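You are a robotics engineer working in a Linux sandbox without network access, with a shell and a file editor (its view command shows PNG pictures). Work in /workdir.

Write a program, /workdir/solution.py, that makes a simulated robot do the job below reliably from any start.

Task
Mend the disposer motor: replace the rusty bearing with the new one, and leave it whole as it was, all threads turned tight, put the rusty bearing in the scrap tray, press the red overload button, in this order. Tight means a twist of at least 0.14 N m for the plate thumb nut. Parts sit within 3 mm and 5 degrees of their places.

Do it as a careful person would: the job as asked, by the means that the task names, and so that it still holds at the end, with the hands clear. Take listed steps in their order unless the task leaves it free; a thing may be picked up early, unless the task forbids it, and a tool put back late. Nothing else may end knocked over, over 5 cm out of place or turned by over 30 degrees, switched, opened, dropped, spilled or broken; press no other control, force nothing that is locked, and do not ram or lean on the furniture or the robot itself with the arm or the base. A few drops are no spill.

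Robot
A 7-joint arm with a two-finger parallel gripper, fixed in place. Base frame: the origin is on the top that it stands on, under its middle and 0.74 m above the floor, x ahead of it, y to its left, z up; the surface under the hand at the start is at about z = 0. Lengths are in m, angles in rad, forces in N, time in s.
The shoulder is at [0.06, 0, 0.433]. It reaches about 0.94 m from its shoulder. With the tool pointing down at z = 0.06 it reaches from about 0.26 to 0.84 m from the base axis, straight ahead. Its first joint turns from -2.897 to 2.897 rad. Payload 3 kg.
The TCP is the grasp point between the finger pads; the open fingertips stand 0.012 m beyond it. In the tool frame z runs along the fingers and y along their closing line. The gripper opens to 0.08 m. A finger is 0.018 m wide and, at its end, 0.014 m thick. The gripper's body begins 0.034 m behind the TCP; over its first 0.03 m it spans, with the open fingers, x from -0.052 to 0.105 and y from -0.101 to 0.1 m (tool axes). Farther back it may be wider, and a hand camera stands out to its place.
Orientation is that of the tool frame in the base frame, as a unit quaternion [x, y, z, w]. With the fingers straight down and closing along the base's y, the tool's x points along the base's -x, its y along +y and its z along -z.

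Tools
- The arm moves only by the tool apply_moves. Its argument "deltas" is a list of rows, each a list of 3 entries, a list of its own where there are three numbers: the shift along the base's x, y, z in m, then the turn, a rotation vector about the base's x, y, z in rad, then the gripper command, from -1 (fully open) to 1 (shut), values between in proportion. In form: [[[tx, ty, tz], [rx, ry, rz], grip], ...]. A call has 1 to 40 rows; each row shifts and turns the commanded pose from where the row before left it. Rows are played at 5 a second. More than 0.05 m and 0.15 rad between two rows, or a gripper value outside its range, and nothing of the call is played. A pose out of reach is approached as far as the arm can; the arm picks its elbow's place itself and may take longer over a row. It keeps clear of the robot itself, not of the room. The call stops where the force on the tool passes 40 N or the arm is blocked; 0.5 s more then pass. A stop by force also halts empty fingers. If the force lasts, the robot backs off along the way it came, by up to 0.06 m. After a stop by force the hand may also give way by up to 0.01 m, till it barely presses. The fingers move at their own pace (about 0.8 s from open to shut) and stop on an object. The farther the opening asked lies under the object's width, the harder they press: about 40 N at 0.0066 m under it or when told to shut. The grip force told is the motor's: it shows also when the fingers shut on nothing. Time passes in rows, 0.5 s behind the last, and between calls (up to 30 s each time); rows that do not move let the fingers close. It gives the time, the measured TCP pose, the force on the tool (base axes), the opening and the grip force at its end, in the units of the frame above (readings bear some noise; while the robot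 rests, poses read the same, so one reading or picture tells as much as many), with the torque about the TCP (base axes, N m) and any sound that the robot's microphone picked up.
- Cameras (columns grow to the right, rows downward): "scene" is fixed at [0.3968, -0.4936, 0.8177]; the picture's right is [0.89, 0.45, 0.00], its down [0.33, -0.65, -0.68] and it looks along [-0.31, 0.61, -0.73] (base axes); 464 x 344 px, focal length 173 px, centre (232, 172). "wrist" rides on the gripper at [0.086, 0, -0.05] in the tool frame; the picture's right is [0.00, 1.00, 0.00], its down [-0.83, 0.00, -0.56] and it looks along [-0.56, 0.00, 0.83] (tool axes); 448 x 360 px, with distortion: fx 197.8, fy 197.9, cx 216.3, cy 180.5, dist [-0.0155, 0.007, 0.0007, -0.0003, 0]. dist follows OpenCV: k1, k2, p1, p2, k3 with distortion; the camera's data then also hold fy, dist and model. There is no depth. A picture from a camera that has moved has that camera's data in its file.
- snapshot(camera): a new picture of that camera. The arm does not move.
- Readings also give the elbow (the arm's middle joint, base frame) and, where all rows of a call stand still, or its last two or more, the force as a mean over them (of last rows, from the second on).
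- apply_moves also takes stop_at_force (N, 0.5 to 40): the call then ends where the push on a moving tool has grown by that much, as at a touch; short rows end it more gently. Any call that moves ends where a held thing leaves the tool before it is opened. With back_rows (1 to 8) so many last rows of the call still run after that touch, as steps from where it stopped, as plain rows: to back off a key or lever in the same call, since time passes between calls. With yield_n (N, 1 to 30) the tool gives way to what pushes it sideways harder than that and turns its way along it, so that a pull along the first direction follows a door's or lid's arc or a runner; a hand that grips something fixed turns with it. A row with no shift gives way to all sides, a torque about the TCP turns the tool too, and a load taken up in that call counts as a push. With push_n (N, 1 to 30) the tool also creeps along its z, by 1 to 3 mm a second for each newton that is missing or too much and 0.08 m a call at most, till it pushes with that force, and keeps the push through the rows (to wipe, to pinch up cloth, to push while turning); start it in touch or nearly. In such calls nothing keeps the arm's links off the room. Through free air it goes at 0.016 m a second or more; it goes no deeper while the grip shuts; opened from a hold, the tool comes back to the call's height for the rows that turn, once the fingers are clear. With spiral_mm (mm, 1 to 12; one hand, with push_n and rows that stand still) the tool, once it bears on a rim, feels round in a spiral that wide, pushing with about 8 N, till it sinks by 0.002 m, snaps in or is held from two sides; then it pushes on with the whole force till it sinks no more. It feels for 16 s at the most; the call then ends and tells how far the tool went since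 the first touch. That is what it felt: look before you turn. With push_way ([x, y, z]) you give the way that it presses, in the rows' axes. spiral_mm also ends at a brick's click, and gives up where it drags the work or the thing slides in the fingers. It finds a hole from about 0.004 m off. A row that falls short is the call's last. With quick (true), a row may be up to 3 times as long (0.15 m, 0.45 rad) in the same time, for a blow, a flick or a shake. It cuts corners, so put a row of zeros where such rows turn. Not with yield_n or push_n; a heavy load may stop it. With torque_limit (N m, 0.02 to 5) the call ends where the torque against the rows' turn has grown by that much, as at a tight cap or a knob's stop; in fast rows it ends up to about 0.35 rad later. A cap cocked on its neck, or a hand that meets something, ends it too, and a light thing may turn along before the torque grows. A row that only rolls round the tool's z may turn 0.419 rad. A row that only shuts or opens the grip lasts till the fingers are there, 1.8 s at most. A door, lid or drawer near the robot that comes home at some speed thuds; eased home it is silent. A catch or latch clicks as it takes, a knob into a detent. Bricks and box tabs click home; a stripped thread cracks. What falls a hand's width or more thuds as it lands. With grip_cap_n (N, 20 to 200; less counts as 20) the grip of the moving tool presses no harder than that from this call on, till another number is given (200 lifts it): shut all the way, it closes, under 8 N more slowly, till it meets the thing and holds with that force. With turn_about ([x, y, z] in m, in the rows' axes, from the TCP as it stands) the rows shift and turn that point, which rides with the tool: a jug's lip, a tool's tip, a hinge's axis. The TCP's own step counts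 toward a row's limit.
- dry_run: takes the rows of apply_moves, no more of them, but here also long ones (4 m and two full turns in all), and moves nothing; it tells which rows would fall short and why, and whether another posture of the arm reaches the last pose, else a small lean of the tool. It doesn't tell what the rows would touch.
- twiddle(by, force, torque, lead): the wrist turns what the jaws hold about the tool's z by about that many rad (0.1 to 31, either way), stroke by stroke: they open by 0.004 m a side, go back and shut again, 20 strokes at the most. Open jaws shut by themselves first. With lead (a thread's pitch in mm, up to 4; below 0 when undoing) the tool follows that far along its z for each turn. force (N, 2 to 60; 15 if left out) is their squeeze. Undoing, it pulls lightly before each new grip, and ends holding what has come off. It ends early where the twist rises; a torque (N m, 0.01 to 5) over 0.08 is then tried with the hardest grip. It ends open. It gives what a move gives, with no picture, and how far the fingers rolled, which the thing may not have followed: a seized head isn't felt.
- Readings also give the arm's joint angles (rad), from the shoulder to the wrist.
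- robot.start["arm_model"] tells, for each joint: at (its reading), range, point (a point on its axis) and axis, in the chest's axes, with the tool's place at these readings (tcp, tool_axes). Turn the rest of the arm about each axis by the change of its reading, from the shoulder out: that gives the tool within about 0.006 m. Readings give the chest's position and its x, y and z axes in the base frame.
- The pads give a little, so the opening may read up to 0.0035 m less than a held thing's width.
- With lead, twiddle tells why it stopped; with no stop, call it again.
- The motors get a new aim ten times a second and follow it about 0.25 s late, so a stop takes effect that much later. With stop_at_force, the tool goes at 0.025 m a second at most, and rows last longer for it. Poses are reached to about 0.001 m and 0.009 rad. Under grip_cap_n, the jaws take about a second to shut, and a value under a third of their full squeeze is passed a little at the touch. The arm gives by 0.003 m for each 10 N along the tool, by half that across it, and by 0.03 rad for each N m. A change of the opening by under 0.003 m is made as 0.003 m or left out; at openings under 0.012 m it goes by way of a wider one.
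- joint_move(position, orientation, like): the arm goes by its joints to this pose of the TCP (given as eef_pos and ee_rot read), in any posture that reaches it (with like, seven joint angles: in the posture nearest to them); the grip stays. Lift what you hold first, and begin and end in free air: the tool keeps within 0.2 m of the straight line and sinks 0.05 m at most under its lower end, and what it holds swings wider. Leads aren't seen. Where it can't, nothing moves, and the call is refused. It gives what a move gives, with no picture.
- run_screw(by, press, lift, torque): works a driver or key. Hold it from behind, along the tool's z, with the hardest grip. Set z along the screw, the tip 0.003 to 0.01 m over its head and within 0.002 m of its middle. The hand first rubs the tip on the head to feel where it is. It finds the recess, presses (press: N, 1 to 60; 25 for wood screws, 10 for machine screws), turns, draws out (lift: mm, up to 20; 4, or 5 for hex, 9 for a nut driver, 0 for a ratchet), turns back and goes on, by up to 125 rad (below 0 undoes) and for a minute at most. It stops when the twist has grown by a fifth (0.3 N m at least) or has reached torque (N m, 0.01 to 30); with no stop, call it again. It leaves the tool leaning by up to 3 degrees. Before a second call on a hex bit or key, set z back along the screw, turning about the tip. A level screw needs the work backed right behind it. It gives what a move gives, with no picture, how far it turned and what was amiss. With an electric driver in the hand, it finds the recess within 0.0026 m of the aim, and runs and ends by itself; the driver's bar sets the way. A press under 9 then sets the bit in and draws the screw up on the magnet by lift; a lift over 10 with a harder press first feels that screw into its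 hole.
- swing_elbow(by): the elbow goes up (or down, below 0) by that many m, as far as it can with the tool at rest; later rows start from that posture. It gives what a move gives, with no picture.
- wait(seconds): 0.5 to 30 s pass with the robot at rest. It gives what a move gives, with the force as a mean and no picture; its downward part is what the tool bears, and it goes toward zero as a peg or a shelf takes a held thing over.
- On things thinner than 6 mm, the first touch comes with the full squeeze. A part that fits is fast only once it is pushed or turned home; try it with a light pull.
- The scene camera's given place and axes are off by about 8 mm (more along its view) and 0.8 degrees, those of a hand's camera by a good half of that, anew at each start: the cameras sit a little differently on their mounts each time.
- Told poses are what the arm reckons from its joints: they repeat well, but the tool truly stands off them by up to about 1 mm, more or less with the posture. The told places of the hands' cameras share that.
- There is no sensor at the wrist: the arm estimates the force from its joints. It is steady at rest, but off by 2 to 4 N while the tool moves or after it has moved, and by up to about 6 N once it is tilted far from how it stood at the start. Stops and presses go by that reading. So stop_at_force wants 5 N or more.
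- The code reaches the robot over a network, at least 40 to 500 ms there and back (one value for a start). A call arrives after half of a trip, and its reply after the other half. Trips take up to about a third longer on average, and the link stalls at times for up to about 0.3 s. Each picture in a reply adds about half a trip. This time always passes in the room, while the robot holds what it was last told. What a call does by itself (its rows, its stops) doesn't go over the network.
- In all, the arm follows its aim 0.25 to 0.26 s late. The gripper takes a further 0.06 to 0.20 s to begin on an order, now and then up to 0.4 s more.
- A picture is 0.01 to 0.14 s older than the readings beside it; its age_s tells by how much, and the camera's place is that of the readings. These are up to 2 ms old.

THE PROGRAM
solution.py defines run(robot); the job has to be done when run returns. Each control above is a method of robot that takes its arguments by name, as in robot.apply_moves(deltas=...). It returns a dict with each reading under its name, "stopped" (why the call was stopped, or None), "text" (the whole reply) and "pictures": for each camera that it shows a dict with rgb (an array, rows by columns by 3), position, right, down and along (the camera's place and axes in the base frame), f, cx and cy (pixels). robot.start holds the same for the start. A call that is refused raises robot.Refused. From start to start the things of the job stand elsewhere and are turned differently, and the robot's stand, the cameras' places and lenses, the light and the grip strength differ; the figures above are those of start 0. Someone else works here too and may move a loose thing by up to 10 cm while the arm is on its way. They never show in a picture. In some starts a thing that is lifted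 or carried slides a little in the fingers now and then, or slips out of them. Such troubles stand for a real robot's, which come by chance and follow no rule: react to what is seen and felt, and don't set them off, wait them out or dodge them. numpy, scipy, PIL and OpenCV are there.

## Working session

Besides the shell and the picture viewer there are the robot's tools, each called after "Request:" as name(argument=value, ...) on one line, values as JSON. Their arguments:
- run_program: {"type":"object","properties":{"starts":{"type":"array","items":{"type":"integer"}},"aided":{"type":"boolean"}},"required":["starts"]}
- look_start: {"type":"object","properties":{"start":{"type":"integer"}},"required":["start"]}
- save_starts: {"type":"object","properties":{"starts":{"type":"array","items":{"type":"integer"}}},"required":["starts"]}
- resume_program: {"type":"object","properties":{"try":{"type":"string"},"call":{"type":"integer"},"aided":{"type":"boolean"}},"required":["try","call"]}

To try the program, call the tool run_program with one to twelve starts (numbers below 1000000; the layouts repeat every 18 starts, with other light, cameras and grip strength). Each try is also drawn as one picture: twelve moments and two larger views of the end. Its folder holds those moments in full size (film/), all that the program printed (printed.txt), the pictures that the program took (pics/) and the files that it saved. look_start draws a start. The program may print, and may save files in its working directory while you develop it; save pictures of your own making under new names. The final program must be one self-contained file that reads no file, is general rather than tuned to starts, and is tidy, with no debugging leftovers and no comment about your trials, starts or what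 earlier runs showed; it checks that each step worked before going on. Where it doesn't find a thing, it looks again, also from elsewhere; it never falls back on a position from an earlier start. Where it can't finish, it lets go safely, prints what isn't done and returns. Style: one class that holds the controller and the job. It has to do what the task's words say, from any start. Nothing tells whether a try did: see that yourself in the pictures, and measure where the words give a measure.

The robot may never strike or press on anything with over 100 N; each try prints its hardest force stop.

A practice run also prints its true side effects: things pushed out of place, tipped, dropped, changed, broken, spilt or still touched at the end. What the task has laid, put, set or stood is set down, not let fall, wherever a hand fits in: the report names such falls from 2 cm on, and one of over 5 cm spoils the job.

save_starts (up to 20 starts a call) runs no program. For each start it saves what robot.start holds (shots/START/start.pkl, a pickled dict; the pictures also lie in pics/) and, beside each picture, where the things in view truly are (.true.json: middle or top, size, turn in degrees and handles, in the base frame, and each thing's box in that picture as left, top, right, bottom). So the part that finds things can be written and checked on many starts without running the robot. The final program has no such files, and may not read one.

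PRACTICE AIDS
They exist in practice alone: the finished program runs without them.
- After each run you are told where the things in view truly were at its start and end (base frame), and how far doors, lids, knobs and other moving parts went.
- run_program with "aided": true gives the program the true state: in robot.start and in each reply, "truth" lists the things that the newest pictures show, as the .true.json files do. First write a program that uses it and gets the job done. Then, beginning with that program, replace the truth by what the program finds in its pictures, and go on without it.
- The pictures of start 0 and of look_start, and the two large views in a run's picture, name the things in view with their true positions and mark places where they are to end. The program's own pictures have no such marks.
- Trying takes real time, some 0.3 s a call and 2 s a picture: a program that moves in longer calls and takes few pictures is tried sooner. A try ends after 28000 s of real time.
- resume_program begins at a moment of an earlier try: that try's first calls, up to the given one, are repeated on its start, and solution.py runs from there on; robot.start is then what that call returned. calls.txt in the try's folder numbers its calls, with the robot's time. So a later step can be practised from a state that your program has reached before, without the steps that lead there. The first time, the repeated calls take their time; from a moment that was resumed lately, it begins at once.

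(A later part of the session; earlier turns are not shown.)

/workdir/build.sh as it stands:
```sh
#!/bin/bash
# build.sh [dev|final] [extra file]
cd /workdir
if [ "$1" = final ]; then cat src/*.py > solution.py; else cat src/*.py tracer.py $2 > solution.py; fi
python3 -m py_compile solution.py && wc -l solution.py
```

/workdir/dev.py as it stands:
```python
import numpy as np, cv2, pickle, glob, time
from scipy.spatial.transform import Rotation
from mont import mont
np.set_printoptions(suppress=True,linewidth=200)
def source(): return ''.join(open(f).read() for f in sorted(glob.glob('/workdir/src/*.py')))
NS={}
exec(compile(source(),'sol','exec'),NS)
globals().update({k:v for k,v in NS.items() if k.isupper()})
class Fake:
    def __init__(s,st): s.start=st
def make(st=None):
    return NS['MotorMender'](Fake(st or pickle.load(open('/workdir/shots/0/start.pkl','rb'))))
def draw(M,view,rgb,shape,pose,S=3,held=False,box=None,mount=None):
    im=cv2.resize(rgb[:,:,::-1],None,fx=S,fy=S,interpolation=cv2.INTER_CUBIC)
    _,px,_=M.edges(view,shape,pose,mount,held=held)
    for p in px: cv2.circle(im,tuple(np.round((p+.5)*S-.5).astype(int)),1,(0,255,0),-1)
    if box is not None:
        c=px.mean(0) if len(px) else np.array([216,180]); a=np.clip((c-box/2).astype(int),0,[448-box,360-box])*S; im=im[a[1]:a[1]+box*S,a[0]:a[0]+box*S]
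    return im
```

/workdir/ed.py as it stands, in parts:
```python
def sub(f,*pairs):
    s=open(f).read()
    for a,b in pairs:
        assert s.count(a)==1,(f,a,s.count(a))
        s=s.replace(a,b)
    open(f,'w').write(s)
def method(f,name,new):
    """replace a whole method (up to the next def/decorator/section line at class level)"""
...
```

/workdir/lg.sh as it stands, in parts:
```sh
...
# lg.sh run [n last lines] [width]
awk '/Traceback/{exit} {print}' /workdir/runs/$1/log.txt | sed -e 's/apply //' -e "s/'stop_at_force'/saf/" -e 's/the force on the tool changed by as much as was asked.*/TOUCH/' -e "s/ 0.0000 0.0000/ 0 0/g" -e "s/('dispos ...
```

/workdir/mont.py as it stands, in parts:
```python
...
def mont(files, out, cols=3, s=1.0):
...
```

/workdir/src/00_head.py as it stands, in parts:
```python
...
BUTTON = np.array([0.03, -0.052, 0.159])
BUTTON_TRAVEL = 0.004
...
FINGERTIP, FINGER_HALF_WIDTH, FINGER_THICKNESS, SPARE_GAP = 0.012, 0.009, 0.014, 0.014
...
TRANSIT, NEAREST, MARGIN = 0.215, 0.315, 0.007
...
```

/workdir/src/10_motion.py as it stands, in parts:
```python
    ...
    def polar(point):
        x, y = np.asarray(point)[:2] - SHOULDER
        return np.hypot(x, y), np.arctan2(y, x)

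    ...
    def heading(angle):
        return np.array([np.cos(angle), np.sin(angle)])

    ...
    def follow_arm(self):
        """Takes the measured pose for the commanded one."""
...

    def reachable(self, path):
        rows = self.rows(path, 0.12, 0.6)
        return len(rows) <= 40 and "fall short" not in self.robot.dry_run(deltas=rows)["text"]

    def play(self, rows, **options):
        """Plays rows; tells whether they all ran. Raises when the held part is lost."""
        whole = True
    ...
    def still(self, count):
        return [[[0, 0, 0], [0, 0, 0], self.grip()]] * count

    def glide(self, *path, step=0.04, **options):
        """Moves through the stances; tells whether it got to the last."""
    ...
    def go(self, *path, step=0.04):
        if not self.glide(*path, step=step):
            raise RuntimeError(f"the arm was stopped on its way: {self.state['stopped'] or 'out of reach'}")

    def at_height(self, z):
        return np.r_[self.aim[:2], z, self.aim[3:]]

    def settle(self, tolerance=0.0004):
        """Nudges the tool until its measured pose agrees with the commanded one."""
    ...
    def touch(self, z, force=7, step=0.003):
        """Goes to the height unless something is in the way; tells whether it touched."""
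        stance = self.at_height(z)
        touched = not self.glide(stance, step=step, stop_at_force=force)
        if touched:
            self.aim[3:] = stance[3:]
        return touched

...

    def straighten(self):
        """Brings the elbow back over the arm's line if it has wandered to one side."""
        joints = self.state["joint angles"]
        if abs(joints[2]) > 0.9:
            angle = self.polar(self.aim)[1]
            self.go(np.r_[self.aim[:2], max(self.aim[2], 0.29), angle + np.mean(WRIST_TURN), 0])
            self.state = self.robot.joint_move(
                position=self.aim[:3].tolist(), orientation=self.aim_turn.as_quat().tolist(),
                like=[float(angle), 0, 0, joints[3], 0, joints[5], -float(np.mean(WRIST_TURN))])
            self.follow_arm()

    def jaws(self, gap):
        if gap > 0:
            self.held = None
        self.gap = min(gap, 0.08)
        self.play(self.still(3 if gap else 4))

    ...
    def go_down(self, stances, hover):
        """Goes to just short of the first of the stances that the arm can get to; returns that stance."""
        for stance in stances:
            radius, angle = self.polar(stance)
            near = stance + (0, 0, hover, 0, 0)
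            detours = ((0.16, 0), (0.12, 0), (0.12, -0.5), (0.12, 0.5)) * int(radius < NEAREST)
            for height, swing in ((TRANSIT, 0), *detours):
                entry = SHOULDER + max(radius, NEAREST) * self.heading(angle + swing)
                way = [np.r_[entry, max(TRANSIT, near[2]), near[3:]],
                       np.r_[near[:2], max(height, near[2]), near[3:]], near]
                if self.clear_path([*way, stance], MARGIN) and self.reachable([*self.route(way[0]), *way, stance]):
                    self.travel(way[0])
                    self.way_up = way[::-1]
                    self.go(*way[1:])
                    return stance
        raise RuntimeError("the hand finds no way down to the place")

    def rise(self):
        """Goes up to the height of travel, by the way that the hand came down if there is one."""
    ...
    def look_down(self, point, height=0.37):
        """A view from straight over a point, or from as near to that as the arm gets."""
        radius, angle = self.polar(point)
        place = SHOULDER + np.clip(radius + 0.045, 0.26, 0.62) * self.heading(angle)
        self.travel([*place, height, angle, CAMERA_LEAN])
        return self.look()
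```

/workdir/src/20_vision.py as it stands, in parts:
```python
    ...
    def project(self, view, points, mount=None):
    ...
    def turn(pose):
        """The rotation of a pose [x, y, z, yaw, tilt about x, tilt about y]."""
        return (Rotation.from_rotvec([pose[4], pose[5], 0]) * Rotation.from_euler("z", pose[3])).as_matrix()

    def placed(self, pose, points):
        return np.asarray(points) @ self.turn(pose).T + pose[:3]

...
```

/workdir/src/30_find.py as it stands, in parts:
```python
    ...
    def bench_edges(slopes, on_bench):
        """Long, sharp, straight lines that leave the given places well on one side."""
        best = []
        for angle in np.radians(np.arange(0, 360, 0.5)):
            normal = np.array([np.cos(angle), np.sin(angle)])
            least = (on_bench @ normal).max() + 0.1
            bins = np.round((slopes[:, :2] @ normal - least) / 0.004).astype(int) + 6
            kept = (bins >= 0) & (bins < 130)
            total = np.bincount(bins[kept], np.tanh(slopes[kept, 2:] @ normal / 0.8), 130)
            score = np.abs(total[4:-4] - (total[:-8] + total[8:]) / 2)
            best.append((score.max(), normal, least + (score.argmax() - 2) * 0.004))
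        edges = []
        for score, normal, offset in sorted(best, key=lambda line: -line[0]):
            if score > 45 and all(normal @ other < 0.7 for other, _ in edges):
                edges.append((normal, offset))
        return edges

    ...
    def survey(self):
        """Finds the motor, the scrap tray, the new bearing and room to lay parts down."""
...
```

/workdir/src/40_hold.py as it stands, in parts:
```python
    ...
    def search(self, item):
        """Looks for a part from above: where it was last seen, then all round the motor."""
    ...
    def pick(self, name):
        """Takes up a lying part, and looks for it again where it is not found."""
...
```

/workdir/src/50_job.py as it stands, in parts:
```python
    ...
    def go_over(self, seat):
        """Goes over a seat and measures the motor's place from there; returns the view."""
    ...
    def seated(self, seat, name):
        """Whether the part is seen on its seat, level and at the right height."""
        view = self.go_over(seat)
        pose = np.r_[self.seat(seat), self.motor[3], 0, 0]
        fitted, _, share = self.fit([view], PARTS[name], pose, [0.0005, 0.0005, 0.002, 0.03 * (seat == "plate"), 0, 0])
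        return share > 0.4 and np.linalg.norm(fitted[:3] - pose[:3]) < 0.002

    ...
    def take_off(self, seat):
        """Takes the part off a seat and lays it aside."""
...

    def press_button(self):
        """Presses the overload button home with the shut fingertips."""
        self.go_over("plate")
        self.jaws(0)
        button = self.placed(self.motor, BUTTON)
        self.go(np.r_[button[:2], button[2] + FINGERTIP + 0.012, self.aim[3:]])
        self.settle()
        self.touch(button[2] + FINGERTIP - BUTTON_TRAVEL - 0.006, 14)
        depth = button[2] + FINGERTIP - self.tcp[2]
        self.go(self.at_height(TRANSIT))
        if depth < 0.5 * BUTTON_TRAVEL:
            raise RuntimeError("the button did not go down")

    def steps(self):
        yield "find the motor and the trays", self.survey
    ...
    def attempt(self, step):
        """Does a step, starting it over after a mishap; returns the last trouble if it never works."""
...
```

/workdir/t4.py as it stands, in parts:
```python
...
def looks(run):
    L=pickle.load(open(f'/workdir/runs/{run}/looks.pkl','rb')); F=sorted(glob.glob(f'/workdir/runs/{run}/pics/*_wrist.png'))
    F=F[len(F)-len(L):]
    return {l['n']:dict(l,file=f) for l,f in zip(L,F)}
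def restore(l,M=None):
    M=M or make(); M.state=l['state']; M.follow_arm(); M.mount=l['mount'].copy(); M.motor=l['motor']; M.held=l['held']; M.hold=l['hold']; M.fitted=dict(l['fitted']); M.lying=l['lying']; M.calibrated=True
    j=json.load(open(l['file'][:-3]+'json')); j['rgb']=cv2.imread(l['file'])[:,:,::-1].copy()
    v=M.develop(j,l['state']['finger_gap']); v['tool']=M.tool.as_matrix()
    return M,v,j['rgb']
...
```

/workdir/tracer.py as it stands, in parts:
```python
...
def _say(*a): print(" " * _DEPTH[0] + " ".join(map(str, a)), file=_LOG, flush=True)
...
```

```bash
cd /workdir && for s in 0 2 4 5 6 11 12 13 14 16; do echo == $s; grep -E 'check_hold|> put_on|> take_off' runs/018_start$s/log.txt | sed -e 's/ *< check_hold //; s/True//; s/  */ /g; s/> put_on/\n+/; s/> take_off/\n-/' | paste -sd' ' | sed -e 's/ \([+-]\) /\n\1 /g' | awk '{f=0; n=split($0,a,/\] \[|\]  \[/); print}' | python3 -c "
import sys,re
import numpy as np
for l in sys.stdin:
    v=[np.array(x.split(),float) for x in re.findall(r'\[([^]]*)\]',l)]
    if len(v)>=2:
        p=np.array(v[0::2]); t=np.array(v[1::2])
        if np.ptp(p,axis=0).max()>1.3 or np.ptp(t,axis=0).max()>.03 or 'False' in l: print(l.strip()[:330])
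"; done
```

```text
== 0
- collar  [ 0.1 0.1 14.1] [0. 0.001]  [-1.3 0.1 13.9] [ 0.004 -0.003]  [-0.6 -0. 13.9] [ 0.005 -0.003]  [-1. 0. 13.8] [ 0.006 -0.003]
== 2
+ bearing new bearing False [-8.5 -0.4 14.6] [0.524 0.001]  [-8.3 -0.2 14.6] [0.524 0.002]  [-0.4 -0.5 14.3] [0.003 0.006]  [-0.4 -0.5 14.3] [0.003 0.006]  [-0.1 -0.2 14.2] [0.005 0.006]
== 4
+ bearing new bearing  [ 3.7 -0.3 15.1] [-0.249 0.005]  [ 3.2 0.1 15. ] [-0.247 0.005]  [-0.5 0.3 14. ] [0.007 0.004]  [ 0.5 0.4 14.1] [0.006 0.003]  [-0. 0.4 14.1] [0.006 0.002]
== 5
+ bearing new bearing False [-8.3 0. 15.3] [0.52 0.001]  [-8.8 0.3 15.3] [0.519 0.002]  [ 0.1 -0. 13.5] [-0.002 0.001]  [ 0.7 0. 13.4] [-0. 0.001]  [ 0.5 -0.4 13.3] [0.002 0.001]
== 6
+ bearing new bearing False [-10.6 0. 13.9] [ 0.643 -0.004]  [-10.4 -0.7 13.9] [ 0.643 -0.004]  [-0.2 -0.4 14. ] [ 0.005 -0.002]  [ 0.1 -0.2 13.9] [ 0.004 -0.002]  [-0.2 -0.6 13.8] [ 0.005 -0.001]
== 11
== 12
+ bearing new bearing  [-7.6 0.3 14.2] [ 0.521 -0.001]  [-8.4 0.4 14.1] [ 0.521 -0.001]  [ 0. 0.3 13.5] [ 0.007 -0.001]  [-0.3 -0.3 13.3] [ 0.009 -0. ]  [ 0.5 -0. 13.4] [ 0.008 -0. ]
== 13
== 14
+ bearing new bearing  [ 3.5 -0.2 15.3] [-0.245 0.003]  [ 3. 0.4 15.3] [-0.246 0.004]  [-0.2 0.3 13.5] [-0.005 -0.007]  [ 0.6 -0.2 13.6] [-0.007 -0.007]  [ 0.3 -0.2 13.7] [-0.006 -0.007]
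== 16
```

```bash
cd /workdir && cat ed.py && python3 - <<'EOF'
from ed import *
method('src/10_motion.py','straighten','''    def straighten(self):
        """Brings the elbow back over the arm's line if it has wandered to one side."""
        if abs(self.state["joint angles"][2]) > 0.5:
            self.state = self.robot.swing_elbow(by=0.2)
            self.follow_arm()
''')
method('src/10_motion.py','reachable','''    def reachable(self, path):
        rows = self.rows(path, 0.04)
        if len(rows) > 40:
            rows = self.rows(path, 0.12, 0.6)
        return len(rows) <= 40 and "fall short" not in self.robot.dry_run(deltas=rows)["text"]
''')
sub('src/10_motion.py',('''                    self.way_up = way[::-1]
                    self.go(*way[1:])
                    return stance
''','''                    self.way_up = way[::-1]
                    if self.reachable([*way[1:], stance]) and self.glide(*way[1:]):
                        return stance
                    self.rise()
'''),('np.clip(radius + 0.045, 0.26, 0.62)','np.clip(radius + 0.045, 0.3, 0.62)'))
sub('src/30_find.py',('if score > 45 and','if score > 100 and'))
method('src/50_job.py','press_button','''    def press_button(self):
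        """Presses the overload button home with the end of one finger, until it clicks."""
        self.go_over("plate")
        self.jaws(0)
        button = self.placed(self.motor, BUTTON)
        place = button[:2] + FINGER_THICKNESS / 2 * self.heading(self.aim[3] + np.pi / 2)
        self.go(np.r_[place, button[2] + FINGERTIP + 0.012, self.aim[3:]])
        self.settle()
        self.touch(button[2] + FINGERTIP - BUTTON_TRAVEL - 0.003, 20)
        clicked = "click" in self.state["text"]
        self.go(self.at_height(TRANSIT))
        if not clicked:
            raise RuntimeError("the button did not click")
''')
sub('src/50_job.py',('return share > 0.4 and np','return share > (0.25 if name == "collar" else 0.42) and np'))
EOF
cat > e5.py <<'EOF'
def experiment(M):
    import random
    T=lambda: M.robot.snapshot(camera='wrist')['truth']
    rng=np.random.default_rng(int(abs(M.state['eef_pos'][0])*1e4))
    def drop(r):
        name=M.held
        a=M.polar(M.motor)[1]-1.57+rng.uniform(-.8,.8)
        p=M.motor[:2]+r*M.heading(a)
        M.go(np.r_[p,TRANSIT,M.aim[3:]])
        M.jaws(.06); M.play(M.still(6))
        _say('R drop',name,round(r,3),M.state['text'].count('thud'))
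        side=M.heading(M.polar(M.motor)[1]+np.pi/2)
        for k in (-1,1):
            M.look_down(M.motor[:2]+.045*k*side,.25)
        for t in _LOOKS[-1]['truth']:
            if any(w in t['name'] for w in ('nut','collar','rusty','end plate')):
                q=(np.array(t['centre'])-M.motor[:3])@M.turn(M.motor)
                _say('R   ',t['name'][-10:],'r=%.3f'%np.hypot(*q[:2]),q.round(3),t.get('tilt'))
    M.survey()
    M.look_down(M.motor[:2]-.24*M.heading(M.polar(M.motor)[1]),.29)
    _say('R j',np.round(M.state['joint angles'],2),M.state['elbow']); M.state=M.robot.swing_elbow(by=.2); M.follow_arm(); _say('R j',np.round(M.state['joint angles'],2),M.state['elbow'])
    M.press_button()
    _say('R j',np.round(M.state['joint angles'],2),M.state['elbow']); M.state=M.robot.swing_elbow(by=.2); M.follow_arm(); _say('R j',np.round(M.state['joint angles'],2),M.state['elbow'])
    for s in ('near stud','far stud','plate'): M.attempt(lambda:M.take_off(s))
    la=M.lay_aside
    M.lay_aside=lambda: drop(rng.uniform(0,.08))
    M.take_off('collar'); M.take_off('bearing')
    M.pick('plate'); M.go_over('plate'); drop(rng.choice([0,.005,.02,.04,.07,.1,.14]))
EOF
./build.sh dev e5.py
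```

```text
def sub(f,*pairs):
    s=open(f).read()
    for a,b in pairs:
        assert s.count(a)==1,(f,a,s.count(a))
        s=s.replace(a,b)
    open(f,'w').write(s)
def method(f,name,new):
    """replace a whole method (up to the next def/decorator/section line at class level)"""
    import re
    s=open(f).read()
    m=re.search(r'(    @\w+\n)?    def %s\('%name,s); assert m,(f,name)
    n=re.search(r'\n(    def |    @|    # ---|def )',s[m.end():])
    end=m.end()+n.start()+1 if n else len(s)
    s=s[:m.start()]+(new.strip('\n')+'\n\n' if new.strip() else '')+('\n' if n and n.group(1)=='def ' else '')+s[end:]
    open(f,'w').write(s)
1335 solution.py
```

Request:
run_program(starts=[1,3,7,8,9,10,15,17,6,4], aided=true)

```text
start 1: the program ran to its end; ended at 543 s after 282 calls; force stops 0; side effects: jam worn was dropped, not set down; rusty bearing was let fall 8 cm into its place; picture: runs/019_start1/film.png
truly, at the start (base frame, m): jammed disposer motor middle [0.46, 0.064, 0.083], turned -6.0 degrees; new bearing middle [0.256, 0.088, 0.01], turned 1.0 degrees; motor end plate middle [0.46, 0.064, 0.16], turned -6.0 degrees; plate thumb nut middle [0.391, 0.071, 0.16], turned -6.0 degrees; plate thumb nut middle [0.528, 0.057, 0.16], turned -6.0 degrees; jam scrap top [0.665, 0.113, 0.004], turned -21.0 degrees; red overload button middle [0.484, 0.009, 0.153], slid to -0.0 (shut 0.0, open 0.004)
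truly, at the end (base frame, m): jammed disposer motor middle [0.46, 0.064, 0.083], turned -6.0 degrees; new bearing middle [0.256, 0.088, 0.01], turned 1.0 degrees; bronze collar middle [0.511, -0.095, 0.006], turned 111.0 degrees; motor end plate middle [0.417, -0.102, 0.021], turned 13.0 degrees; plate thumb nut middle [0.547, -0.13, 0.006], turned -9.0 degrees; plate thumb nut middle [0.483, -0.16, 0.006], turned 75.0 degrees; rusty bearing middle [0.478, 0.042, 0.125], turned 79.0 degrees; jam scrap top [0.665, 0.113, 0.004], turned -21.0 degrees; red overload button middle [0.484, 0.009, 0.153], slid to -0.0 (shut 0.0, open 0.004); scrap tray middle [0.665, 0.113, 0.011], turned -21.0 degrees; spare bearing tray middle [0.256, 0.088, 0.006], turned 1.0 degrees; blue work t-shirt middle [0.402, 0.377, 0.04], its own corners (two of the hem, then the upper outer ends) [[0.392, 0.26, 0.002], [0.383, 0.388, 0.002], [0.506, 0.276, 0.002], [0.331, 0.304, 0.001]], the middle of its top edge [0.426, 0.51, 0.005], 13% lying open; disposer motor leaflet middle [0.797, 0.375, 0.133], turned 1.0 degrees
truly, parts that move: red overload button slides from 0 (shut) to 4 (open) mm: -0 at the start, -0 to 4 on the way, -0 at the end

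start 3: the program ran to its end; ended at 506 s after 274 calls; force stops 0; side effects: jam worn was dropped, not set down; rusty bearing was let fall 6 cm into its place; picture: runs/019_start3/film.png
truly, at the start (base frame, m): jammed disposer motor middle [0.48, 0.222, 0.083], turned -4.0 degrees; new bearing middle [0.219, 0.144, 0.01], turned 2.0 degrees; motor end plate middle [0.48, 0.222, 0.16], turned -4.0 degrees; plate thumb nut middle [0.411, 0.226, 0.16], turned -4.0 degrees; plate thumb nut middle [0.549, 0.217, 0.16], turned -4.0 degrees; jam scrap top [0.713, 0.228, 0.004], turned -20.0 degrees; red overload button middle [0.507, 0.168, 0.153], slid to -0.0 (shut 0.0, open 0.004)
truly, at the end (base frame, m): jammed disposer motor middle [0.48, 0.222, 0.083], turned -4.0 degrees; new bearing middle [0.219, 0.144, 0.01], turned 2.0 degrees; bronze collar middle [0.492, 0.205, 0.125], turned 38.0 degrees; motor end plate middle [0.458, 0.06, 0.019], turned -6.0 degrees; plate thumb nut middle [0.656, 0.102, 0.006], turned -122.0 degrees; plate thumb nut middle [0.42, -0.028, 0.006], turned 65.0 degrees; rusty bearing middle [0.469, 0.157, 0.143], turned -8.0 degrees; jam scrap top [0.713, 0.228, 0.004], turned -20.0 degrees; red overload button middle [0.507, 0.168, 0.153], slid to -0.0 (shut 0.0, open 0.004); blue work t-shirt middle [0.352, 0.477, 0.04], its own corners (two of the hem, then the upper outer ends) [[0.342, 0.36, 0.002], [0.333, 0.488, 0.002], [0.456, 0.376, 0.002], [0.281, 0.404, 0.001]], the middle of its top edge [0.376, 0.611, 0.005], 13% lying open; scrap tray middle [0.713, 0.228, 0.011], turned -20.0 degrees; disposer motor leaflet middle [0.735, 0.458, 0.133], turned -6.0 degrees; spare bearing tray middle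 [0.219, 0.144, 0.006], turned 2.0 degrees
truly, parts that move: red overload button slides from 0 (shut) to 4 (open) mm: -0 at the start, -0 to 4 on the way, -0 at the end

start 7: the program ran to its end; ended at 506 s after 241 calls; force stops 0; side effects: jam collar is still touched; picture: runs/019_start7/film.png
truly, at the start (base frame, m): jammed disposer motor middle [0.505, 0.115, 0.083], turned -5.0 degrees; new bearing middle [0.284, 0.132, 0.01], turned -34.0 degrees; motor end plate middle [0.505, 0.115, 0.16], turned -5.0 degrees; plate thumb nut middle [0.436, 0.12, 0.16], turned -5.0 degrees; plate thumb nut middle [0.574, 0.109, 0.16], turned -5.0 degrees; jam scrap top [0.779, 0.049, 0.004], turned 31.0 degrees; red overload button middle [0.531, 0.06, 0.153], slid to -0.0 (shut 0.0, open 0.004)
truly, at the end (base frame, m): jammed disposer motor middle [0.505, 0.114, 0.083], turned -5.0 degrees; new bearing middle [0.284, 0.132, 0.01], turned -34.0 degrees; bronze collar middle [0.533, 0.116, 0.124], turned 57.0 degrees; motor end plate middle [0.552, -0.093, 0.01], turned 46.0 degrees; rusty bearing middle [0.505, 0.114, 0.132], turned -4.0 degrees; jam scrap top [0.779, 0.049, 0.004], turned 31.0 degrees; red overload button middle [0.531, 0.06, 0.153], slid to -0.0 (shut 0.0, open 0.004); spare bearing tray middle [0.284, 0.132, 0.006], turned -34.0 degrees; blue work t-shirt middle [0.402, 0.377, 0.04], its own corners (two of the hem, then the upper outer ends) [[0.392, 0.26, 0.002], [0.383, 0.388, 0.002], [0.506, 0.276, 0.002], [0.331, 0.304, 0.001]], the middle of its top edge [0.426, 0.51, 0.005], 13% lying open; scrap tray middle [0.779, 0.049, 0.011], turned 31.0 degrees; disposer motor leaflet middle [0.757, 0.336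, 0.133], turned 0.0 degrees
truly, parts that move: red overload button slides from 0 (shut) to 4 (open) mm: -0 at the start, -0 to 4 on the way, -0 at the end
EXC RuntimeError('the fingers did not get down round the rusty bearing')

start 8: the program ran to its end; ended at 491 s after 276 calls; force stops 0; side effects: jam worn was dropped, not set down; rusty bearing was let fall 16 cm into its place; picture: runs/019_start8/film.png
truly, at the start (base frame, m): jammed disposer motor middle [0.523, 0.099, 0.083], turned -55.0 degrees; new bearing middle [0.239, 0.109, 0.01], turned -17.0 degrees; motor end plate middle [0.523, 0.099, 0.16], turned -55.0 degrees; plate thumb nut middle [0.483, 0.155, 0.16], turned -55.0 degrees; plate thumb nut middle [0.563, 0.043, 0.16], turned -55.0 degrees; jam scrap top [0.753, 0.209, 0.004], turned 5.0 degrees; red overload button middle [0.498, 0.044, 0.153], slid to -0.0 (shut 0.0, open 0.004)
truly, at the end (base frame, m): jammed disposer motor middle [0.523, 0.098, 0.083], turned -55.0 degrees; new bearing middle [0.239, 0.109, 0.01], turned -17.0 degrees; bronze collar middle [0.524, 0.065, 0.125], turned 7.0 degrees; motor end plate middle [0.533, 0.081, 0.176], turned -55.0 degrees; plate thumb nut middle [0.508, -0.116, 0.006], turned 21.0 degrees; rusty bearing middle [0.514, -0.081, 0.006], turned -38.0 degrees; jam scrap top [0.753, 0.209, 0.004], turned 5.0 degrees; scrap tray middle [0.753, 0.209, 0.011], turned 5.0 degrees; disposer motor leaflet middle [0.761, 0.405, 0.133], turned 3.0 degrees; blue work t-shirt middle [0.402, 0.427, 0.04], its own corners (two of the hem, then the upper outer ends) [[0.392, 0.31, 0.002], [0.383, 0.438, 0.002], [0.506, 0.326, 0.002], [0.331, 0.354, 0.001]], the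 middle of its top edge [0.426, 0.56, 0.005], 13% lying open; spare bearing tray middle [0.239, 0.109, 0.006], turned -17.0 degrees
truly, parts that move: red overload button slides from 0 (shut) to 4 (open) mm: -0 at the start, -0 to 4 on the way, -0 at the end

start 9: the program ran to its end; ended at 408 s after 254 calls; force stops 0; side effects: jam plate is still touched; picture: runs/019_start9/film.png
truly, at the start (base frame, m): jammed disposer motor middle [0.411, -0.142, 0.083], turned -64.0 degrees; new bearing middle [0.3, 0.056, 0.01], turned -16.0 degrees; motor end plate middle [0.411, -0.142, 0.16], turned -64.0 degrees; plate thumb nut middle [0.381, -0.08, 0.16], turned -64.0 degrees; plate thumb nut middle [0.442, -0.203, 0.16], turned -64.0 degrees; jam scrap top [0.627, -0.295, 0.004], turned -14.0 degrees; red overload button middle [0.378, -0.191, 0.153], slid to -0.0 (shut 0.0, open 0.004)
truly, at the end (base frame, m): jammed disposer motor middle [0.411, -0.141, 0.083], turned -64.0 degrees; new bearing middle [0.3, 0.056, 0.01], turned -16.0 degrees; motor end plate middle [0.411, -0.141, 0.16], turned -64.0 degrees; plate thumb nut middle [0.348, -0.183, 0.16], turned -12.0 degrees; plate thumb nut middle [0.442, -0.203, 0.16], turned -64.0 degrees; jam scrap top [0.627, -0.295, 0.004], turned -14.0 degrees; red overload button middle [0.378, -0.191, 0.153], slid to -0.0 (shut 0.0, open 0.004); spare bearing tray middle [0.3, 0.056, 0.006], turned -16.0 degrees; scrap tray middle [0.627, -0.295, 0.011], turned -14.0 degrees; blue work t-shirt middle [0.551, 0.124, 0.04], its own corners (two of the hem, then the upper outer ends) [[0.461, 0.048, 0.002], [0.545, 0.145, 0.002], [0.553, -0.021, 0.002], [0.449, 0.122, 0.001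]], the middle of its top edge [0.662, 0.202, 0.005], 13% lying open; disposer motor leaflet middle [0.818, -0.159, 0.133], turned -49.0 degrees
truly, parts that move: red overload button slides from 0 (shut) to 4 (open) mm: -0 at the start, -0 to 4 on the way, -0 at the end
EXC RuntimeError('the fingers did not get down round the collar')

start 10: the program ran to its end; ended at 502 s after 267 calls; force stops 0; side effects: jam worn was dropped, not set down; rusty bearing was let fall 8 cm into its place; picture: runs/019_start10/film.png
truly, at the start (base frame, m): jammed disposer motor middle [0.399, 0.15, 0.083], turned -6.0 degrees; new bearing middle [0.204, 0.156, 0.01], turned -4.0 degrees; motor end plate middle [0.399, 0.15, 0.16], turned -6.0 degrees; plate thumb nut middle [0.33, 0.157, 0.16], turned -6.0 degrees; plate thumb nut middle [0.467, 0.143, 0.16], turned -6.0 degrees; jam scrap top [0.629, 0.212, 0.004], turned -47.0 degrees; red overload button middle [0.423, 0.095, 0.153], slid to -0.0 (shut 0.0, open 0.004)
truly, at the end (base frame, m): jammed disposer motor middle [0.399, 0.15, 0.083], turned -6.0 degrees; new bearing middle [0.204, 0.156, 0.01], turned -4.0 degrees; motor end plate middle [0.399, 0.151, 0.16], turned -6.0 degrees; plate thumb nut middle [0.479, -0.051, 0.006], turned -133.0 degrees; plate thumb nut middle [0.543, -0.092, 0.006], turned -106.0 degrees; jam scrap top [0.629, 0.212, 0.004], turned -47.0 degrees; red overload button middle [0.423, 0.096, 0.153], slid to -0.0 (shut 0.0, open 0.004); blue work t-shirt middle [0.352, 0.427, 0.04], its own corners (two of the hem, then the upper outer ends) [[0.342, 0.31, 0.002], [0.333, 0.438, 0.002], [0.456, 0.326, 0.002], [0.281, 0.354, 0.001]], the middle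 of its top edge [0.376, 0.56, 0.005], 13% lying open; scrap tray middle [0.629, 0.212, 0.011], turned -47.0 degrees; spare bearing tray middle [0.204, 0.156, 0.006], turned -4.0 degrees; disposer motor leaflet middle [0.718, 0.423, 0.133], turned 2.0 degrees
truly, parts that move: red overload button slides from 0 (shut) to 4 (open) mm: -0 at the start, -0 to 4 on the way, -0 at the end

start 15: the program ran to its end; ended at 406 s after 233 calls; force stops 0; side effects: jam collar is still touched; picture: runs/019_start15/film.png
truly, at the start (base frame, m): jammed disposer motor middle [0.563, 0.109, 0.083], turned 44.0 degrees; new bearing middle [0.299, 0.119, 0.01], turned 27.0 degrees; motor end plate middle [0.563, 0.109, 0.16], turned 44.0 degrees; plate thumb nut middle [0.514, 0.061, 0.16], turned 44.0 degrees; plate thumb nut middle [0.613, 0.157, 0.16], turned 44.0 degrees; jam scrap top [0.793, 0.153, 0.004], turned 19.0 degrees; blue work t-shirt middle [0.402, 0.427, 0.04], its own corners (two of the hem, then the upper outer ends) [[0.392, 0.31, 0.002], [0.383, 0.438, 0.002], [0.506, 0.326, 0.002], [0.331, 0.354, 0.001]], the middle of its top edge [0.426, 0.56, 0.005], 13% lying open
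truly, at the end (base frame, m): jammed disposer motor middle [0.564, 0.109, 0.083], turned 44.0 degrees; new bearing middle [0.299, 0.119, 0.01], turned 27.0 degrees; bronze collar middle [0.548, 0.089, 0.124], turned -22.0 degrees; motor end plate middle [0.444, -0.06, 0.01], turned 41.0 degrees; rusty bearing middle [0.564, 0.109, 0.132], turned 44.0 degrees; jam scrap top [0.793, 0.153, 0.004], turned 19.0 degrees; red overload button middle [0.621, 0.092, 0.153], slid to -0.0 (shut 0.0, open 0.004); scrap tray middle [0.793, 0.153, 0.011], turned 19.0 degrees; spare bearing tray middle [0.299, 0.119, 0.006], turned 27.0 degrees; disposer motor leaflet middle [0.789, 0.379, 0.133], turned -2.0 degrees; blue work t-shirt middle [0.402, 0.427, 0.04], its own corners (two of the hem, then the upper outer ends) [[0.392, 0.31, 0.002], [0.383, 0.438, 0.002], [0.506, 0.326, 0.002], [0.331, 0.354, 0.001]], the middle of its top edge [0.426, 0.56, 0.005], 13% lying open
truly, parts that move: red overload button slides from 0 (shut) to 4 (open) mm: -0 at the start, -0 to 4 on the way, -0 at the end
EXC RuntimeError('the fingers did not get down round the rusty bearing')

start 17: the program ran to its end; ended at 478 s after 242 calls; force stops 0; side effects: jam collar is still touched; picture: runs/019_start17/film.png
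truly, at the start (base frame, m): jammed disposer motor middle [0.52, 0.153, 0.083], turned -31.0 degrees; new bearing middle [0.297, 0.208, 0.01], turned 5.0 degrees; motor end plate middle [0.52, 0.153, 0.16], turned -31.0 degrees; plate thumb nut middle [0.461, 0.188, 0.16], turned -31.0 degrees; plate thumb nut middle [0.579, 0.117, 0.16], turned -31.0 degrees; jam scrap top [0.745, 0.098, 0.004], turned 4.0 degrees; red overload button middle [0.519, 0.093, 0.153], slid to -0.0 (shut 0.0, open 0.004)
truly, at the end (base frame, m): jammed disposer motor middle [0.52, 0.153, 0.083], turned -31.0 degrees; new bearing middle [0.297, 0.208, 0.01], turned 5.0 degrees; bronze collar middle [0.544, 0.143, 0.125], turned 66.0 degrees; motor end plate middle [0.505, -0.065, 0.01], turned -140.0 degrees; plate thumb nut middle [0.625, -0.103, 0.006], turned -165.0 degrees; rusty bearing middle [0.52, 0.153, 0.132], turned -32.0 degrees; jam scrap top [0.745, 0.098, 0.004], turned 4.0 degrees; red overload button middle [0.519, 0.093, 0.153], slid to -0.0 (shut 0.0, open 0.004); scrap tray middle [0.745, 0.098, 0.011], turned 4.0 degrees; spare bearing tray middle [0.297, 0.208, 0.006], turned 5.0 degrees; blue work t-shirt middle [0.402, 0.427, 0.04], its own corners (two of the hem, then the upper outer ends) [[0.392, 0.31, 0.002], [0.383, 0.438, 0.002], [0.506, 0.326, 0.002], [0.331, 0.354, 0.001]], the middle of its top edge [0.426, 0.56, 0.005], 13% lying open; disposer motor leaflet middle [0.764, 0.442, 0.133], turned 4.0 degrees
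truly, parts that move: red overload button slides from 0 (shut) to 4 (open) mm: -0 at the start, -0 to 4 on the way, -0 at the end
EXC RuntimeError('the fingers did not get down round the rusty bearing')

start 6: the program ran to its end; ended at 493 s after 278 calls; force stops 1, the hardest at 40 N; side effects: jam worn was dropped, not set down; rusty bearing was let fall 7 cm into its place; picture: runs/019_start6/film.png
truly, at the start (base frame, m): jammed disposer motor middle [0.174, 0.466, 0.083], turned -14.0 degrees; new bearing middle [0.044, 0.246, 0.01], turned 24.0 degrees; motor end plate middle [0.174, 0.466, 0.16], turned -14.0 degrees; plate thumb nut middle [0.107, 0.482, 0.16], turned -14.0 degrees; plate thumb nut middle [0.242, 0.45, 0.16], turned -14.0 degrees; jam scrap top [0.364, 0.692, 0.004], turned 55.0 degrees; grinding chamber leaflet middle [-0.01, 0.809, 0.813], turned 45.0 degrees
truly, at the end (base frame, m): jammed disposer motor middle [0.175, 0.466, 0.083], turned -14.0 degrees; new bearing middle [0.044, 0.246, 0.01], turned 24.0 degrees; bronze collar middle [0.199, 0.466, 0.118], turned -153.0 degrees; motor end plate middle [0.18, 0.464, 0.176], turned -13.0 degrees; plate thumb nut middle [0.318, 0.305, 0.006], turned -162.0 degrees; plate thumb nut middle [0.375, 0.545, 0.006], turned -79.0 degrees; jam scrap top [0.364, 0.692, 0.004], turned 55.0 degrees; blue work t-shirt middle [-0.089, 0.586, 0.04], its own corners (two of the hem, then the upper outer ends) [[-0.013, 0.496, 0.002], [-0.11, 0.58, 0.002], [0.056, 0.588, 0.002], [-0.087, 0.484, 0.001]], the middle of its top edge [-0.166, 0.697, 0.005], 13% lying open; disposer motor leaflet middle [0.166, 0.85, 0.133], turned 53.0 degrees; scrap tray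 middle [0.364, 0.692, 0.011], turned 55.0 degrees; spare bearing tray middle [0.044, 0.246, 0.006], turned 24.0 degrees
truly, parts that move: red overload button slides from 0 (shut) to 4 (open) mm: -0 at the start, -0 to 3.3 on the way, -0 at the end

start 4: the program ran to its end; ended at 468 s after 267 calls; force stops 0; side effects: jam worn was dropped, not set down; rusty bearing was let fall 8 cm into its place; picture: runs/019_start4/film.png
truly, at the start (base frame, m): jammed disposer motor middle [0.183, 0.42, 0.083], turned 59.0 degrees; new bearing middle [-0.057, 0.262, 0.01], turned 17.0 degrees; motor end plate middle [0.183, 0.42, 0.16], turned 59.0 degrees; plate thumb nut middle [0.148, 0.361, 0.16], turned 59.0 degrees; plate thumb nut middle [0.219, 0.479, 0.16], turned 59.0 degrees; jam scrap top [0.348, 0.56, 0.004], turned 64.0 degrees; blue work t-shirt middle [-0.159, 0.515, 0.04], its own corners (two of the hem, then the upper outer ends) [[-0.084, 0.425, 0.002], [-0.18, 0.51, 0.002], [-0.015, 0.518, 0.002], [-0.158, 0.414, 0.001]], the middle of its top edge [-0.237, 0.626, 0.005], 13% lying open; grinding chamber leaflet middle [-0.081, 0.738, 0.813], turned 45.0 degrees
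truly, at the end (base frame, m): jammed disposer motor middle [0.183, 0.42, 0.083], turned 59.0 degrees; new bearing middle [-0.057, 0.262, 0.01], turned 17.0 degrees; motor end plate middle [0.188, 0.422, 0.176], turned 59.0 degrees; plate thumb nut middle [0.335, 0.268, 0.006], turned -15.0 degrees; plate thumb nut middle [0.44, 0.5, 0.006], turned 72.0 degrees; jam scrap top [0.348, 0.56, 0.004], turned 64.0 degrees; scrap tray middle [0.348, 0.56, 0.011], turned 64.0 degrees; disposer motor leaflet middle [0.101, 0.788, 0.133], turned 54.0 degrees; blue work t-shirt middle [-0.159, 0.515, 0.04], its own corners (two of the hem, then the upper outer ends) [[-0.084, 0.425, 0.002], [-0.18, 0.51, 0.002], [-0.015, 0.518, 0.002], [-0.158, 0.414, 0.001]], the middle of its top edge [-0.237, 0.626, 0.005], 13% lying open; spare bearing tray middle [-0.057, 0.262, 0.006], turned 17.0 degrees
truly, parts that move: red overload button slides from 0 (shut) to 4 (open) mm: -0 at the start, -0 to 4 on the way, -0 at the end
```

```bash
cd /workdir && for s in 1 3 7 8 9 10 15 17 6 4; do echo == $s; grep -E "^ *R |heard: .*click|passed its limit|!!" runs/019_start$s/log.txt | grep -v 'thumb nut\| umb nut' | sed -e 's/stopped in row.*limit at/LIMIT/; s/^ *//' | cut -c1-200 | awk '/^R   /{ if ($0==prev[$2 $3]) next; prev[$2 $3]=$0} {print}'; done
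```

```text
== 1
R j [-0.78 -0.27  0.95  2.62  0.19  1.27 -0.18] [0.081, 0.074, 0.75]
R j [-0.58 -0.21  0.74  2.62  0.12  1.26 -0.12] [0.0839, 0.0512, 0.755]
#30 apply t=50 n=8 {'stop_at_force': 20} p=[0.4845 0.0159 0.1670] f=[-2.2,-0.4,9.8] tz=0.13 gap=0.0 j=[-0.6,0.3,0.5,2.6,-0.4,0.3,0.5] heard: click
R j [-0.68  0.11  0.68  2.65 -0.16  0.42  0.26] [0.1691, -0.0209, 0.7401]
R j [-0.68  0.11  0.68  2.65 -0.16  0.42  0.26] [0.1691, -0.0209, 0.7401]
R drop collar 0.077 0
R    nze collar r=0.078 [ 0.023 -0.074  0.156] 0
R     end plate r=0.217 [ 0.195 -0.094  0.01 ] 0
R    ty bearing r=0.000 [ 0.    -0.     0.132] 0
R drop rusty bearing 0.021 0
R    nze collar r=0.077 [ 0.023 -0.074  0.156] 0
R    ty bearing r=0.029 [ 0.02  -0.021  0.125] 150
R drop plate 0.14 0
R    nze collar r=0.167 [ 0.067 -0.153  0.006] 0
R     end plate r=0.171 [-0.025 -0.169  0.021] 8
R    ty bearing r=0.028 [ 0.02  -0.02   0.125] 150
== 3
R j [-0.8  -0.53  1.31  2.59  0.42  1.36 -0.41] [0.0189, 0.1571, 0.716]
R j [-0.43 -0.25  0.92  2.61  0.17  1.27 -0.17] [0.0612, 0.0718, 0.7521]
#28 apply t=46 n=8 {'stop_at_force': 20} p=[0.5078 0.1752 0.1668] f=[-2.1,-1.9,6.0] tz=0.03 gap=0.0 j=[-0.3,0.4,0.6,2.4,-0.6,0.4,0.8] heard: click
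R j [-0.41  0.28  0.74  2.46 -0.39  0.5   0.71] [0.2158, -0.008, 0.7201]
R j [-0.02  0.22  0.37  2.47 -0.17  0.47  0.56] [0.2029, 0.0269, 0.7249]
R drop collar 0.039 0
R    nze collar r=0.022 [ 0.014 -0.017  0.125] 84
R     end plate r=0.216 [ 0.093 -0.195  0.01 ] 0
R    ty bearing r=0.000 [-0.     0.     0.132] 0
R drop rusty bearing 0.073 0
R    nze collar r=0.022 [ 0.013 -0.017  0.125] 90
R    ty bearing r=0.067 [-0.002 -0.067  0.144] 68
R drop plate 0.07 0
R    nze collar r=0.021 [ 0.013 -0.016  0.125] 90
R     end plate r=0.164 [-0.012 -0.163  0.019] 7
R    ty bearing r=0.066 [-0.007 -0.066  0.143] 60
== 7
R j [-0.74 -0.28  1.01  2.61  0.21  1.27 -0.19] [0.0739, 0.0828, 0.749]
R j [-0.52 -0.22  0.79  2.61  0.13  1.26 -0.12] [0.0798, 0.0561, 0.754]
#25 apply t=47 n=8 {'stop_at_force': 20} p=[0.5318 0.0671 0.1674] f=[-2.8,-1.6,8.9] tz=-0.15 gap=0.0 j=[-0.4,0.4,0.5,2.4,-0.5,0.4,0.6] heard: click
R j [-0.52  0.24  0.62  2.47 -0.3   0.49  0.43] [0.206, -0.028, 0.7241]
R j [-0.52  0.24  0.62  2.47 -0.3   0.49  0.43] [0.2068, -0.029, 0.723]
R drop collar 0.048 0
R    nze collar r=0.028 [0.028 0.004 0.125] 90
R     end plate r=0.212 [ 0.062 -0.203  0.01 ] 0
R    ty bearing r=0.000 [-0.    -0.     0.132] 0
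!! take_off RuntimeError('the fingers did not get down round the rusty bearing')
== 8
R j [-1.09 -0.59  1.32  2.59  0.47  1.38 -0.45] [0.058, 0.1778, 0.7071]
R j [-0.64 -0.24  0.86  2.62  0.16  1.26 -0.15] [0.08, 0.0633, 0.7528]
#28 apply t=46 n=8 {'stop_at_force': 20} p=[0.4920 0.0398 0.1671] f=[-2.3,-2.1,9.1] tz=-0.06 gap=0.0 j=[-0.7,0.3,0.7,2.6,-0.7,0.4,-1.6] heard: click
R j [-0.92  0.18  0.95  2.61 -0.35  0.44 -1.85] [0.1769, -0.0421, 0.735]
R j [-0.92  0.18  0.95  2.61 -0.35  0.44 -1.85] [0.1769, -0.0421, 0.735]
R drop collar 0.011 0
R    nze collar r=0.033 [ 0.028 -0.018  0.125] 90
R     end plate r=0.216 [0.207 0.059 0.01 ] 0
R    ty bearing r=0.000 [0.    0.    0.132] 0
R drop rusty bearing 0.073 0
R    nze collar r=0.033 [ 0.027 -0.018  0.125] 90
R     end plate r=0.215 [0.207 0.059 0.01 ] 0
R    ty bearing r=0.185 [0.182 0.028 0.021] 90
R drop plate 0.02 0
R     end plate r=0.020 [ 0.02  -0.002  0.176] 0
R    ty bearing r=0.179 [ 0.141 -0.111  0.006] 0
== 9
R j [-1.31 -0.26  0.95  2.61  0.18  1.27 -0.17] [0.116, 0.0502, 0.7512]
R j [-1.05 -0.2   0.68  2.61  0.11  1.26 -0.1 ] [0.105, 0.0249, 0.7561]
#28 apply t=47 n=8 {'stop_at_force': 20} p=[0.3715 -0.1943 0.1668] f=[-2.9,2.6,10.7] tz=0.14 gap=0.0 j=[-0.8,0.1,0.2,2.8,-0.1,0.2,-2.5] heard: click
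R j [-0.84 -0.05  0.29  2.83  0.06  0.36 -2.63] [0.12, -0.031, 0.7528]
R j [-0.84 -0.05  0.29  2.83  0.06  0.36 -2.63] [0.1201, -0.0319, 0.7521]
!! go_down RuntimeError('the nut slipped out of the fingers')
!! set_down RuntimeError('the nut slipped out of the fingers')
!! take_off RuntimeError('the nut slipped out of the fingers')
!! search RuntimeError('the nut was not found')
!! search RuntimeError('the nut was not found')
!! search RuntimeError('the nut was not found')
!! search RuntimeError('the nut was not found')
!! search RuntimeError('the nut was not found')
!! search RuntimeError('the nut was not found')
!! search RuntimeError('the nut was not found')
!! search RuntimeError('the nut was not found')
!! search RuntimeError('the nut was not found')
!! search RuntimeError('the nut was not found')
!! search RuntimeError('the nut was not found')
!! search RuntimeError('the nut was not found')
!! search RuntimeError('the nut was not found')
!! search RuntimeError('the nut was not found')
!! take_off RuntimeError('the fingers did not get down round the collar')
== 10
R j [ 0.02 -0.17  0.4   2.62  0.06  1.25 -0.06] [0.0812, 0.033, 0.757]
R j [ 0.02 -0.17  0.4   2.62  0.06  1.25 -0.06] [0.0812, 0.033, 0.757]
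#26 apply t=44 n=8 {'stop_at_force': 20} p=[0.4250 0.1024 0.1667] f=[-1.8,-0.7,8.7] tz=0.03 gap=0.0 j=[-0.1,0.2,0.3,2.8,-0.3,0.2,0.6] heard: click
R j [-0.13 -0.02  0.41  2.8   0.03  0.36  0.35] [0.132, 0.024, 0.7509]
R j [-0.13 -0.02  0.41  2.8   0.03  0.36  0.35] [0.132, 0.024, 0.7509]
R drop collar 0.045 0
R    nze collar r=0.030 [-0.    -0.03   0.118] 0
R     end plate r=0.219 [ 0.194 -0.101  0.01 ] 0
R    ty bearing r=0.000 [-0.     0.     0.132] 0
R drop rusty bearing 0.07 0
R     end plate r=0.219 [ 0.195 -0.1    0.01 ] 0
R    ty bearing r=0.059 [ 0.056 -0.02   0.129] 128
R drop plate 0.0 0
R     end plate r=0.001 [-0.     0.001  0.16 ] 0
== 15
R j [ 0.13 -0.09  0.08  2.55  0.    1.26 -0.01] [0.1111, 0.0129, 0.755]
R j [ 0.13 -0.09  0.08  2.54  0.    1.26 -0.01] [0.1111, 0.0129, 0.755]
#25 apply t=38 n=8 {'stop_at_force': 20} p=[0.6171 0.0965 0.1667] f=[-2.5,-0.5,7.4] tz=0.12 gap=0.0 j=[0.1,0.5,0.1,2.2,-0.1,0.5,-0.5] heard: click
R j [ 0.06  0.38  0.11  2.17 -0.06  0.59 -0.55] [0.2539, 0.0211, 0.695]
R j [ 0.06  0.38  0.11  2.17 -0.06  0.59 -0.55] [0.2539, 0.0211, 0.695]
R drop collar 0.045 0
R    nze collar r=0.025 [-0.025 -0.005  0.125] 90
R     end plate r=0.207 [-0.204 -0.038  0.01 ] 0
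R    ty bearing r=0.001 [0.    0.001 0.132] 0
!! take_off RuntimeError('the fingers did not get down round the rusty bearing')
== 17
R j [-0.19 -0.18  0.52  2.62  0.08  1.25 -0.07] [0.0811, 0.038, 0.757]
R j [-0.19 -0.18  0.52  2.62  0.08  1.25 -0.07] [0.0811, 0.038, 0.757]
#26 apply t=47 n=8 {'stop_at_force': 20} p=[0.5164 0.0865 0.1670] f=[-3.9,0.0,11.0] tz=0.16 gap=0.0 j=[-0.3,0.3,0.4,2.5,-0.4,0.4,-2.1] heard: click
R j [-0.39  0.2   0.55  2.52 -0.22  0.47 -2.26] [0.197, -0.01, 0.729]
R j [-0.39  0.2   0.55  2.52 -0.22  0.47 -2.26] [0.197, -0.01, 0.729]
R drop collar 0.035 0
R    nze collar r=0.025 [0.025 0.002 0.125] 90
R     end plate r=0.218 [ 0.1   -0.194  0.01 ] 0
R    ty bearing r=0.000 [-0.    -0.     0.132] 0
!! take_off RuntimeError('the fingers did not get down round the rusty bearing')
== 6
R j [ 0.06 -0.52  1.28  2.6   0.41  1.35 -0.4 ] [-0.0799, 0.0711, 0.7189]
R j [ 0.48 -0.24  0.85  2.62  0.16  1.26 -0.15] [0.0118, 0.0449, 0.753]
#28 apply t=47 n=8 {'stop_at_force': 20} p=[0.1907 0.4017 0.1674] f=[-2.6,-0.8,3.2] tz=-0.03 gap=0.0 j=[0.4,0.3,0.7,2.6,-0.6,0.4,-1.2] heard: click, click LIMIT 40 N (the readings are from after the s
R j [ 0.19  0.16  1.    2.65 -0.31  0.43 -1.43] [0.137, 0.0859, 0.738]
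R j [ 0.2   0.16  1.    2.65 -0.31  0.43 -1.43] [0.137, 0.0859, 0.738]
R drop collar 0.023 0
R    nze collar r=0.032 [0.031 0.009 0.125] 133
R     end plate r=0.212 [0.212 0.003 0.01 ] 0
R    ty bearing r=0.001 [-0.001  0.     0.132] 0
R drop rusty bearing 0.045 0
R    nze collar r=0.024 [0.023 0.006 0.118] 180
R    ty bearing r=0.047 [0.044 0.015 0.136] 0
R drop plate 0.005 0
R     end plate r=0.005 [ 0.005 -0.001  0.176] 0
== 4
R j [ 0.41 -0.25  0.89  2.62  0.17  1.27 -0.16] [0.0101, 0.0481, 0.752]
R j [ 0.77 -0.18  0.52  2.62  0.08  1.26 -0.08] [0.041, 0.0391, 0.757]
#25 apply t=40 n=8 {'stop_at_force': 20} p=[0.2374 0.4223 0.1671] f=[2.6,-3.0,11.8] tz=-0.17 gap=0.0 j=[0.8,0.3,0.3,2.5,-0.3,0.3,0.3] heard: click
R j [ 0.75  0.16  0.4   2.54 -0.14  0.45  0.24] [0.131, 0.1099, 0.7321]
R j [ 0.75  0.17  0.4   2.54 -0.14  0.45  0.24] [0.131, 0.1099, 0.7321]
R drop collar 0.077 0
R    nze collar r=0.077 [-0.022 -0.074  0.156] 0
R     end plate r=0.212 [ 0.072 -0.2    0.01 ] 0
R    ty bearing r=0.001 [ 0.    -0.     0.132] 0
R drop rusty bearing 0.055 0
R    nze collar r=0.066 [-0.04  -0.052  0.125] 90
R    ty bearing r=0.028 [-0.017 -0.023  0.125] 30
R drop plate 0.005 0
R     end plate r=0.006 [ 0.005 -0.003  0.176] 0
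```

```bash
cd /workdir && grep -h "passed its limit" runs/019_start6/log.txt | cut -c1-700; python3 -c "
from t4 import *
import re
ims=[]
for s in (1,3,7,8,10,6,4,17):
    run=f'019_start{s}'; L=looks(run); txt=open(f'runs/{run}/log.txt').read().split('\n')
    idx=[i for i,l in enumerate(txt) if 'R drop' in l and 'plate' not in l][-1]
    ns=[int(re.search(r'#(\d+)',x).group(1)) for x in txt[idx:idx+8] if 'snap' in x][:2]
    for n in ns:
        M,v,rgb=restore(L[n]); c=M.project(v,M.motor[:3]+(0,0,.135)).astype(int)
        ims.append(np.pad(rgb[:,:,::-1],((100,100),(100,100),(0,0)))[c[1]:c[1]+200,c[0]:c[0]+200])
mont(ims,'/tmp/a.png',4,2)
"
```

```text
 #28 apply t=47 n=8 {'stop_at_force': 20} p=[0.1907 0.4017 0.1674] f=[-2.6,-0.8,3.2] tz=-0.03 gap=0.0 j=[0.4,0.3,0.7,2.6,-0.6,0.4,-1.2] heard: click, click stopped in row 8: the force on the tool passed its limit at 40 N (the readings are from after the stop); the commanded pose is now the measured one
```

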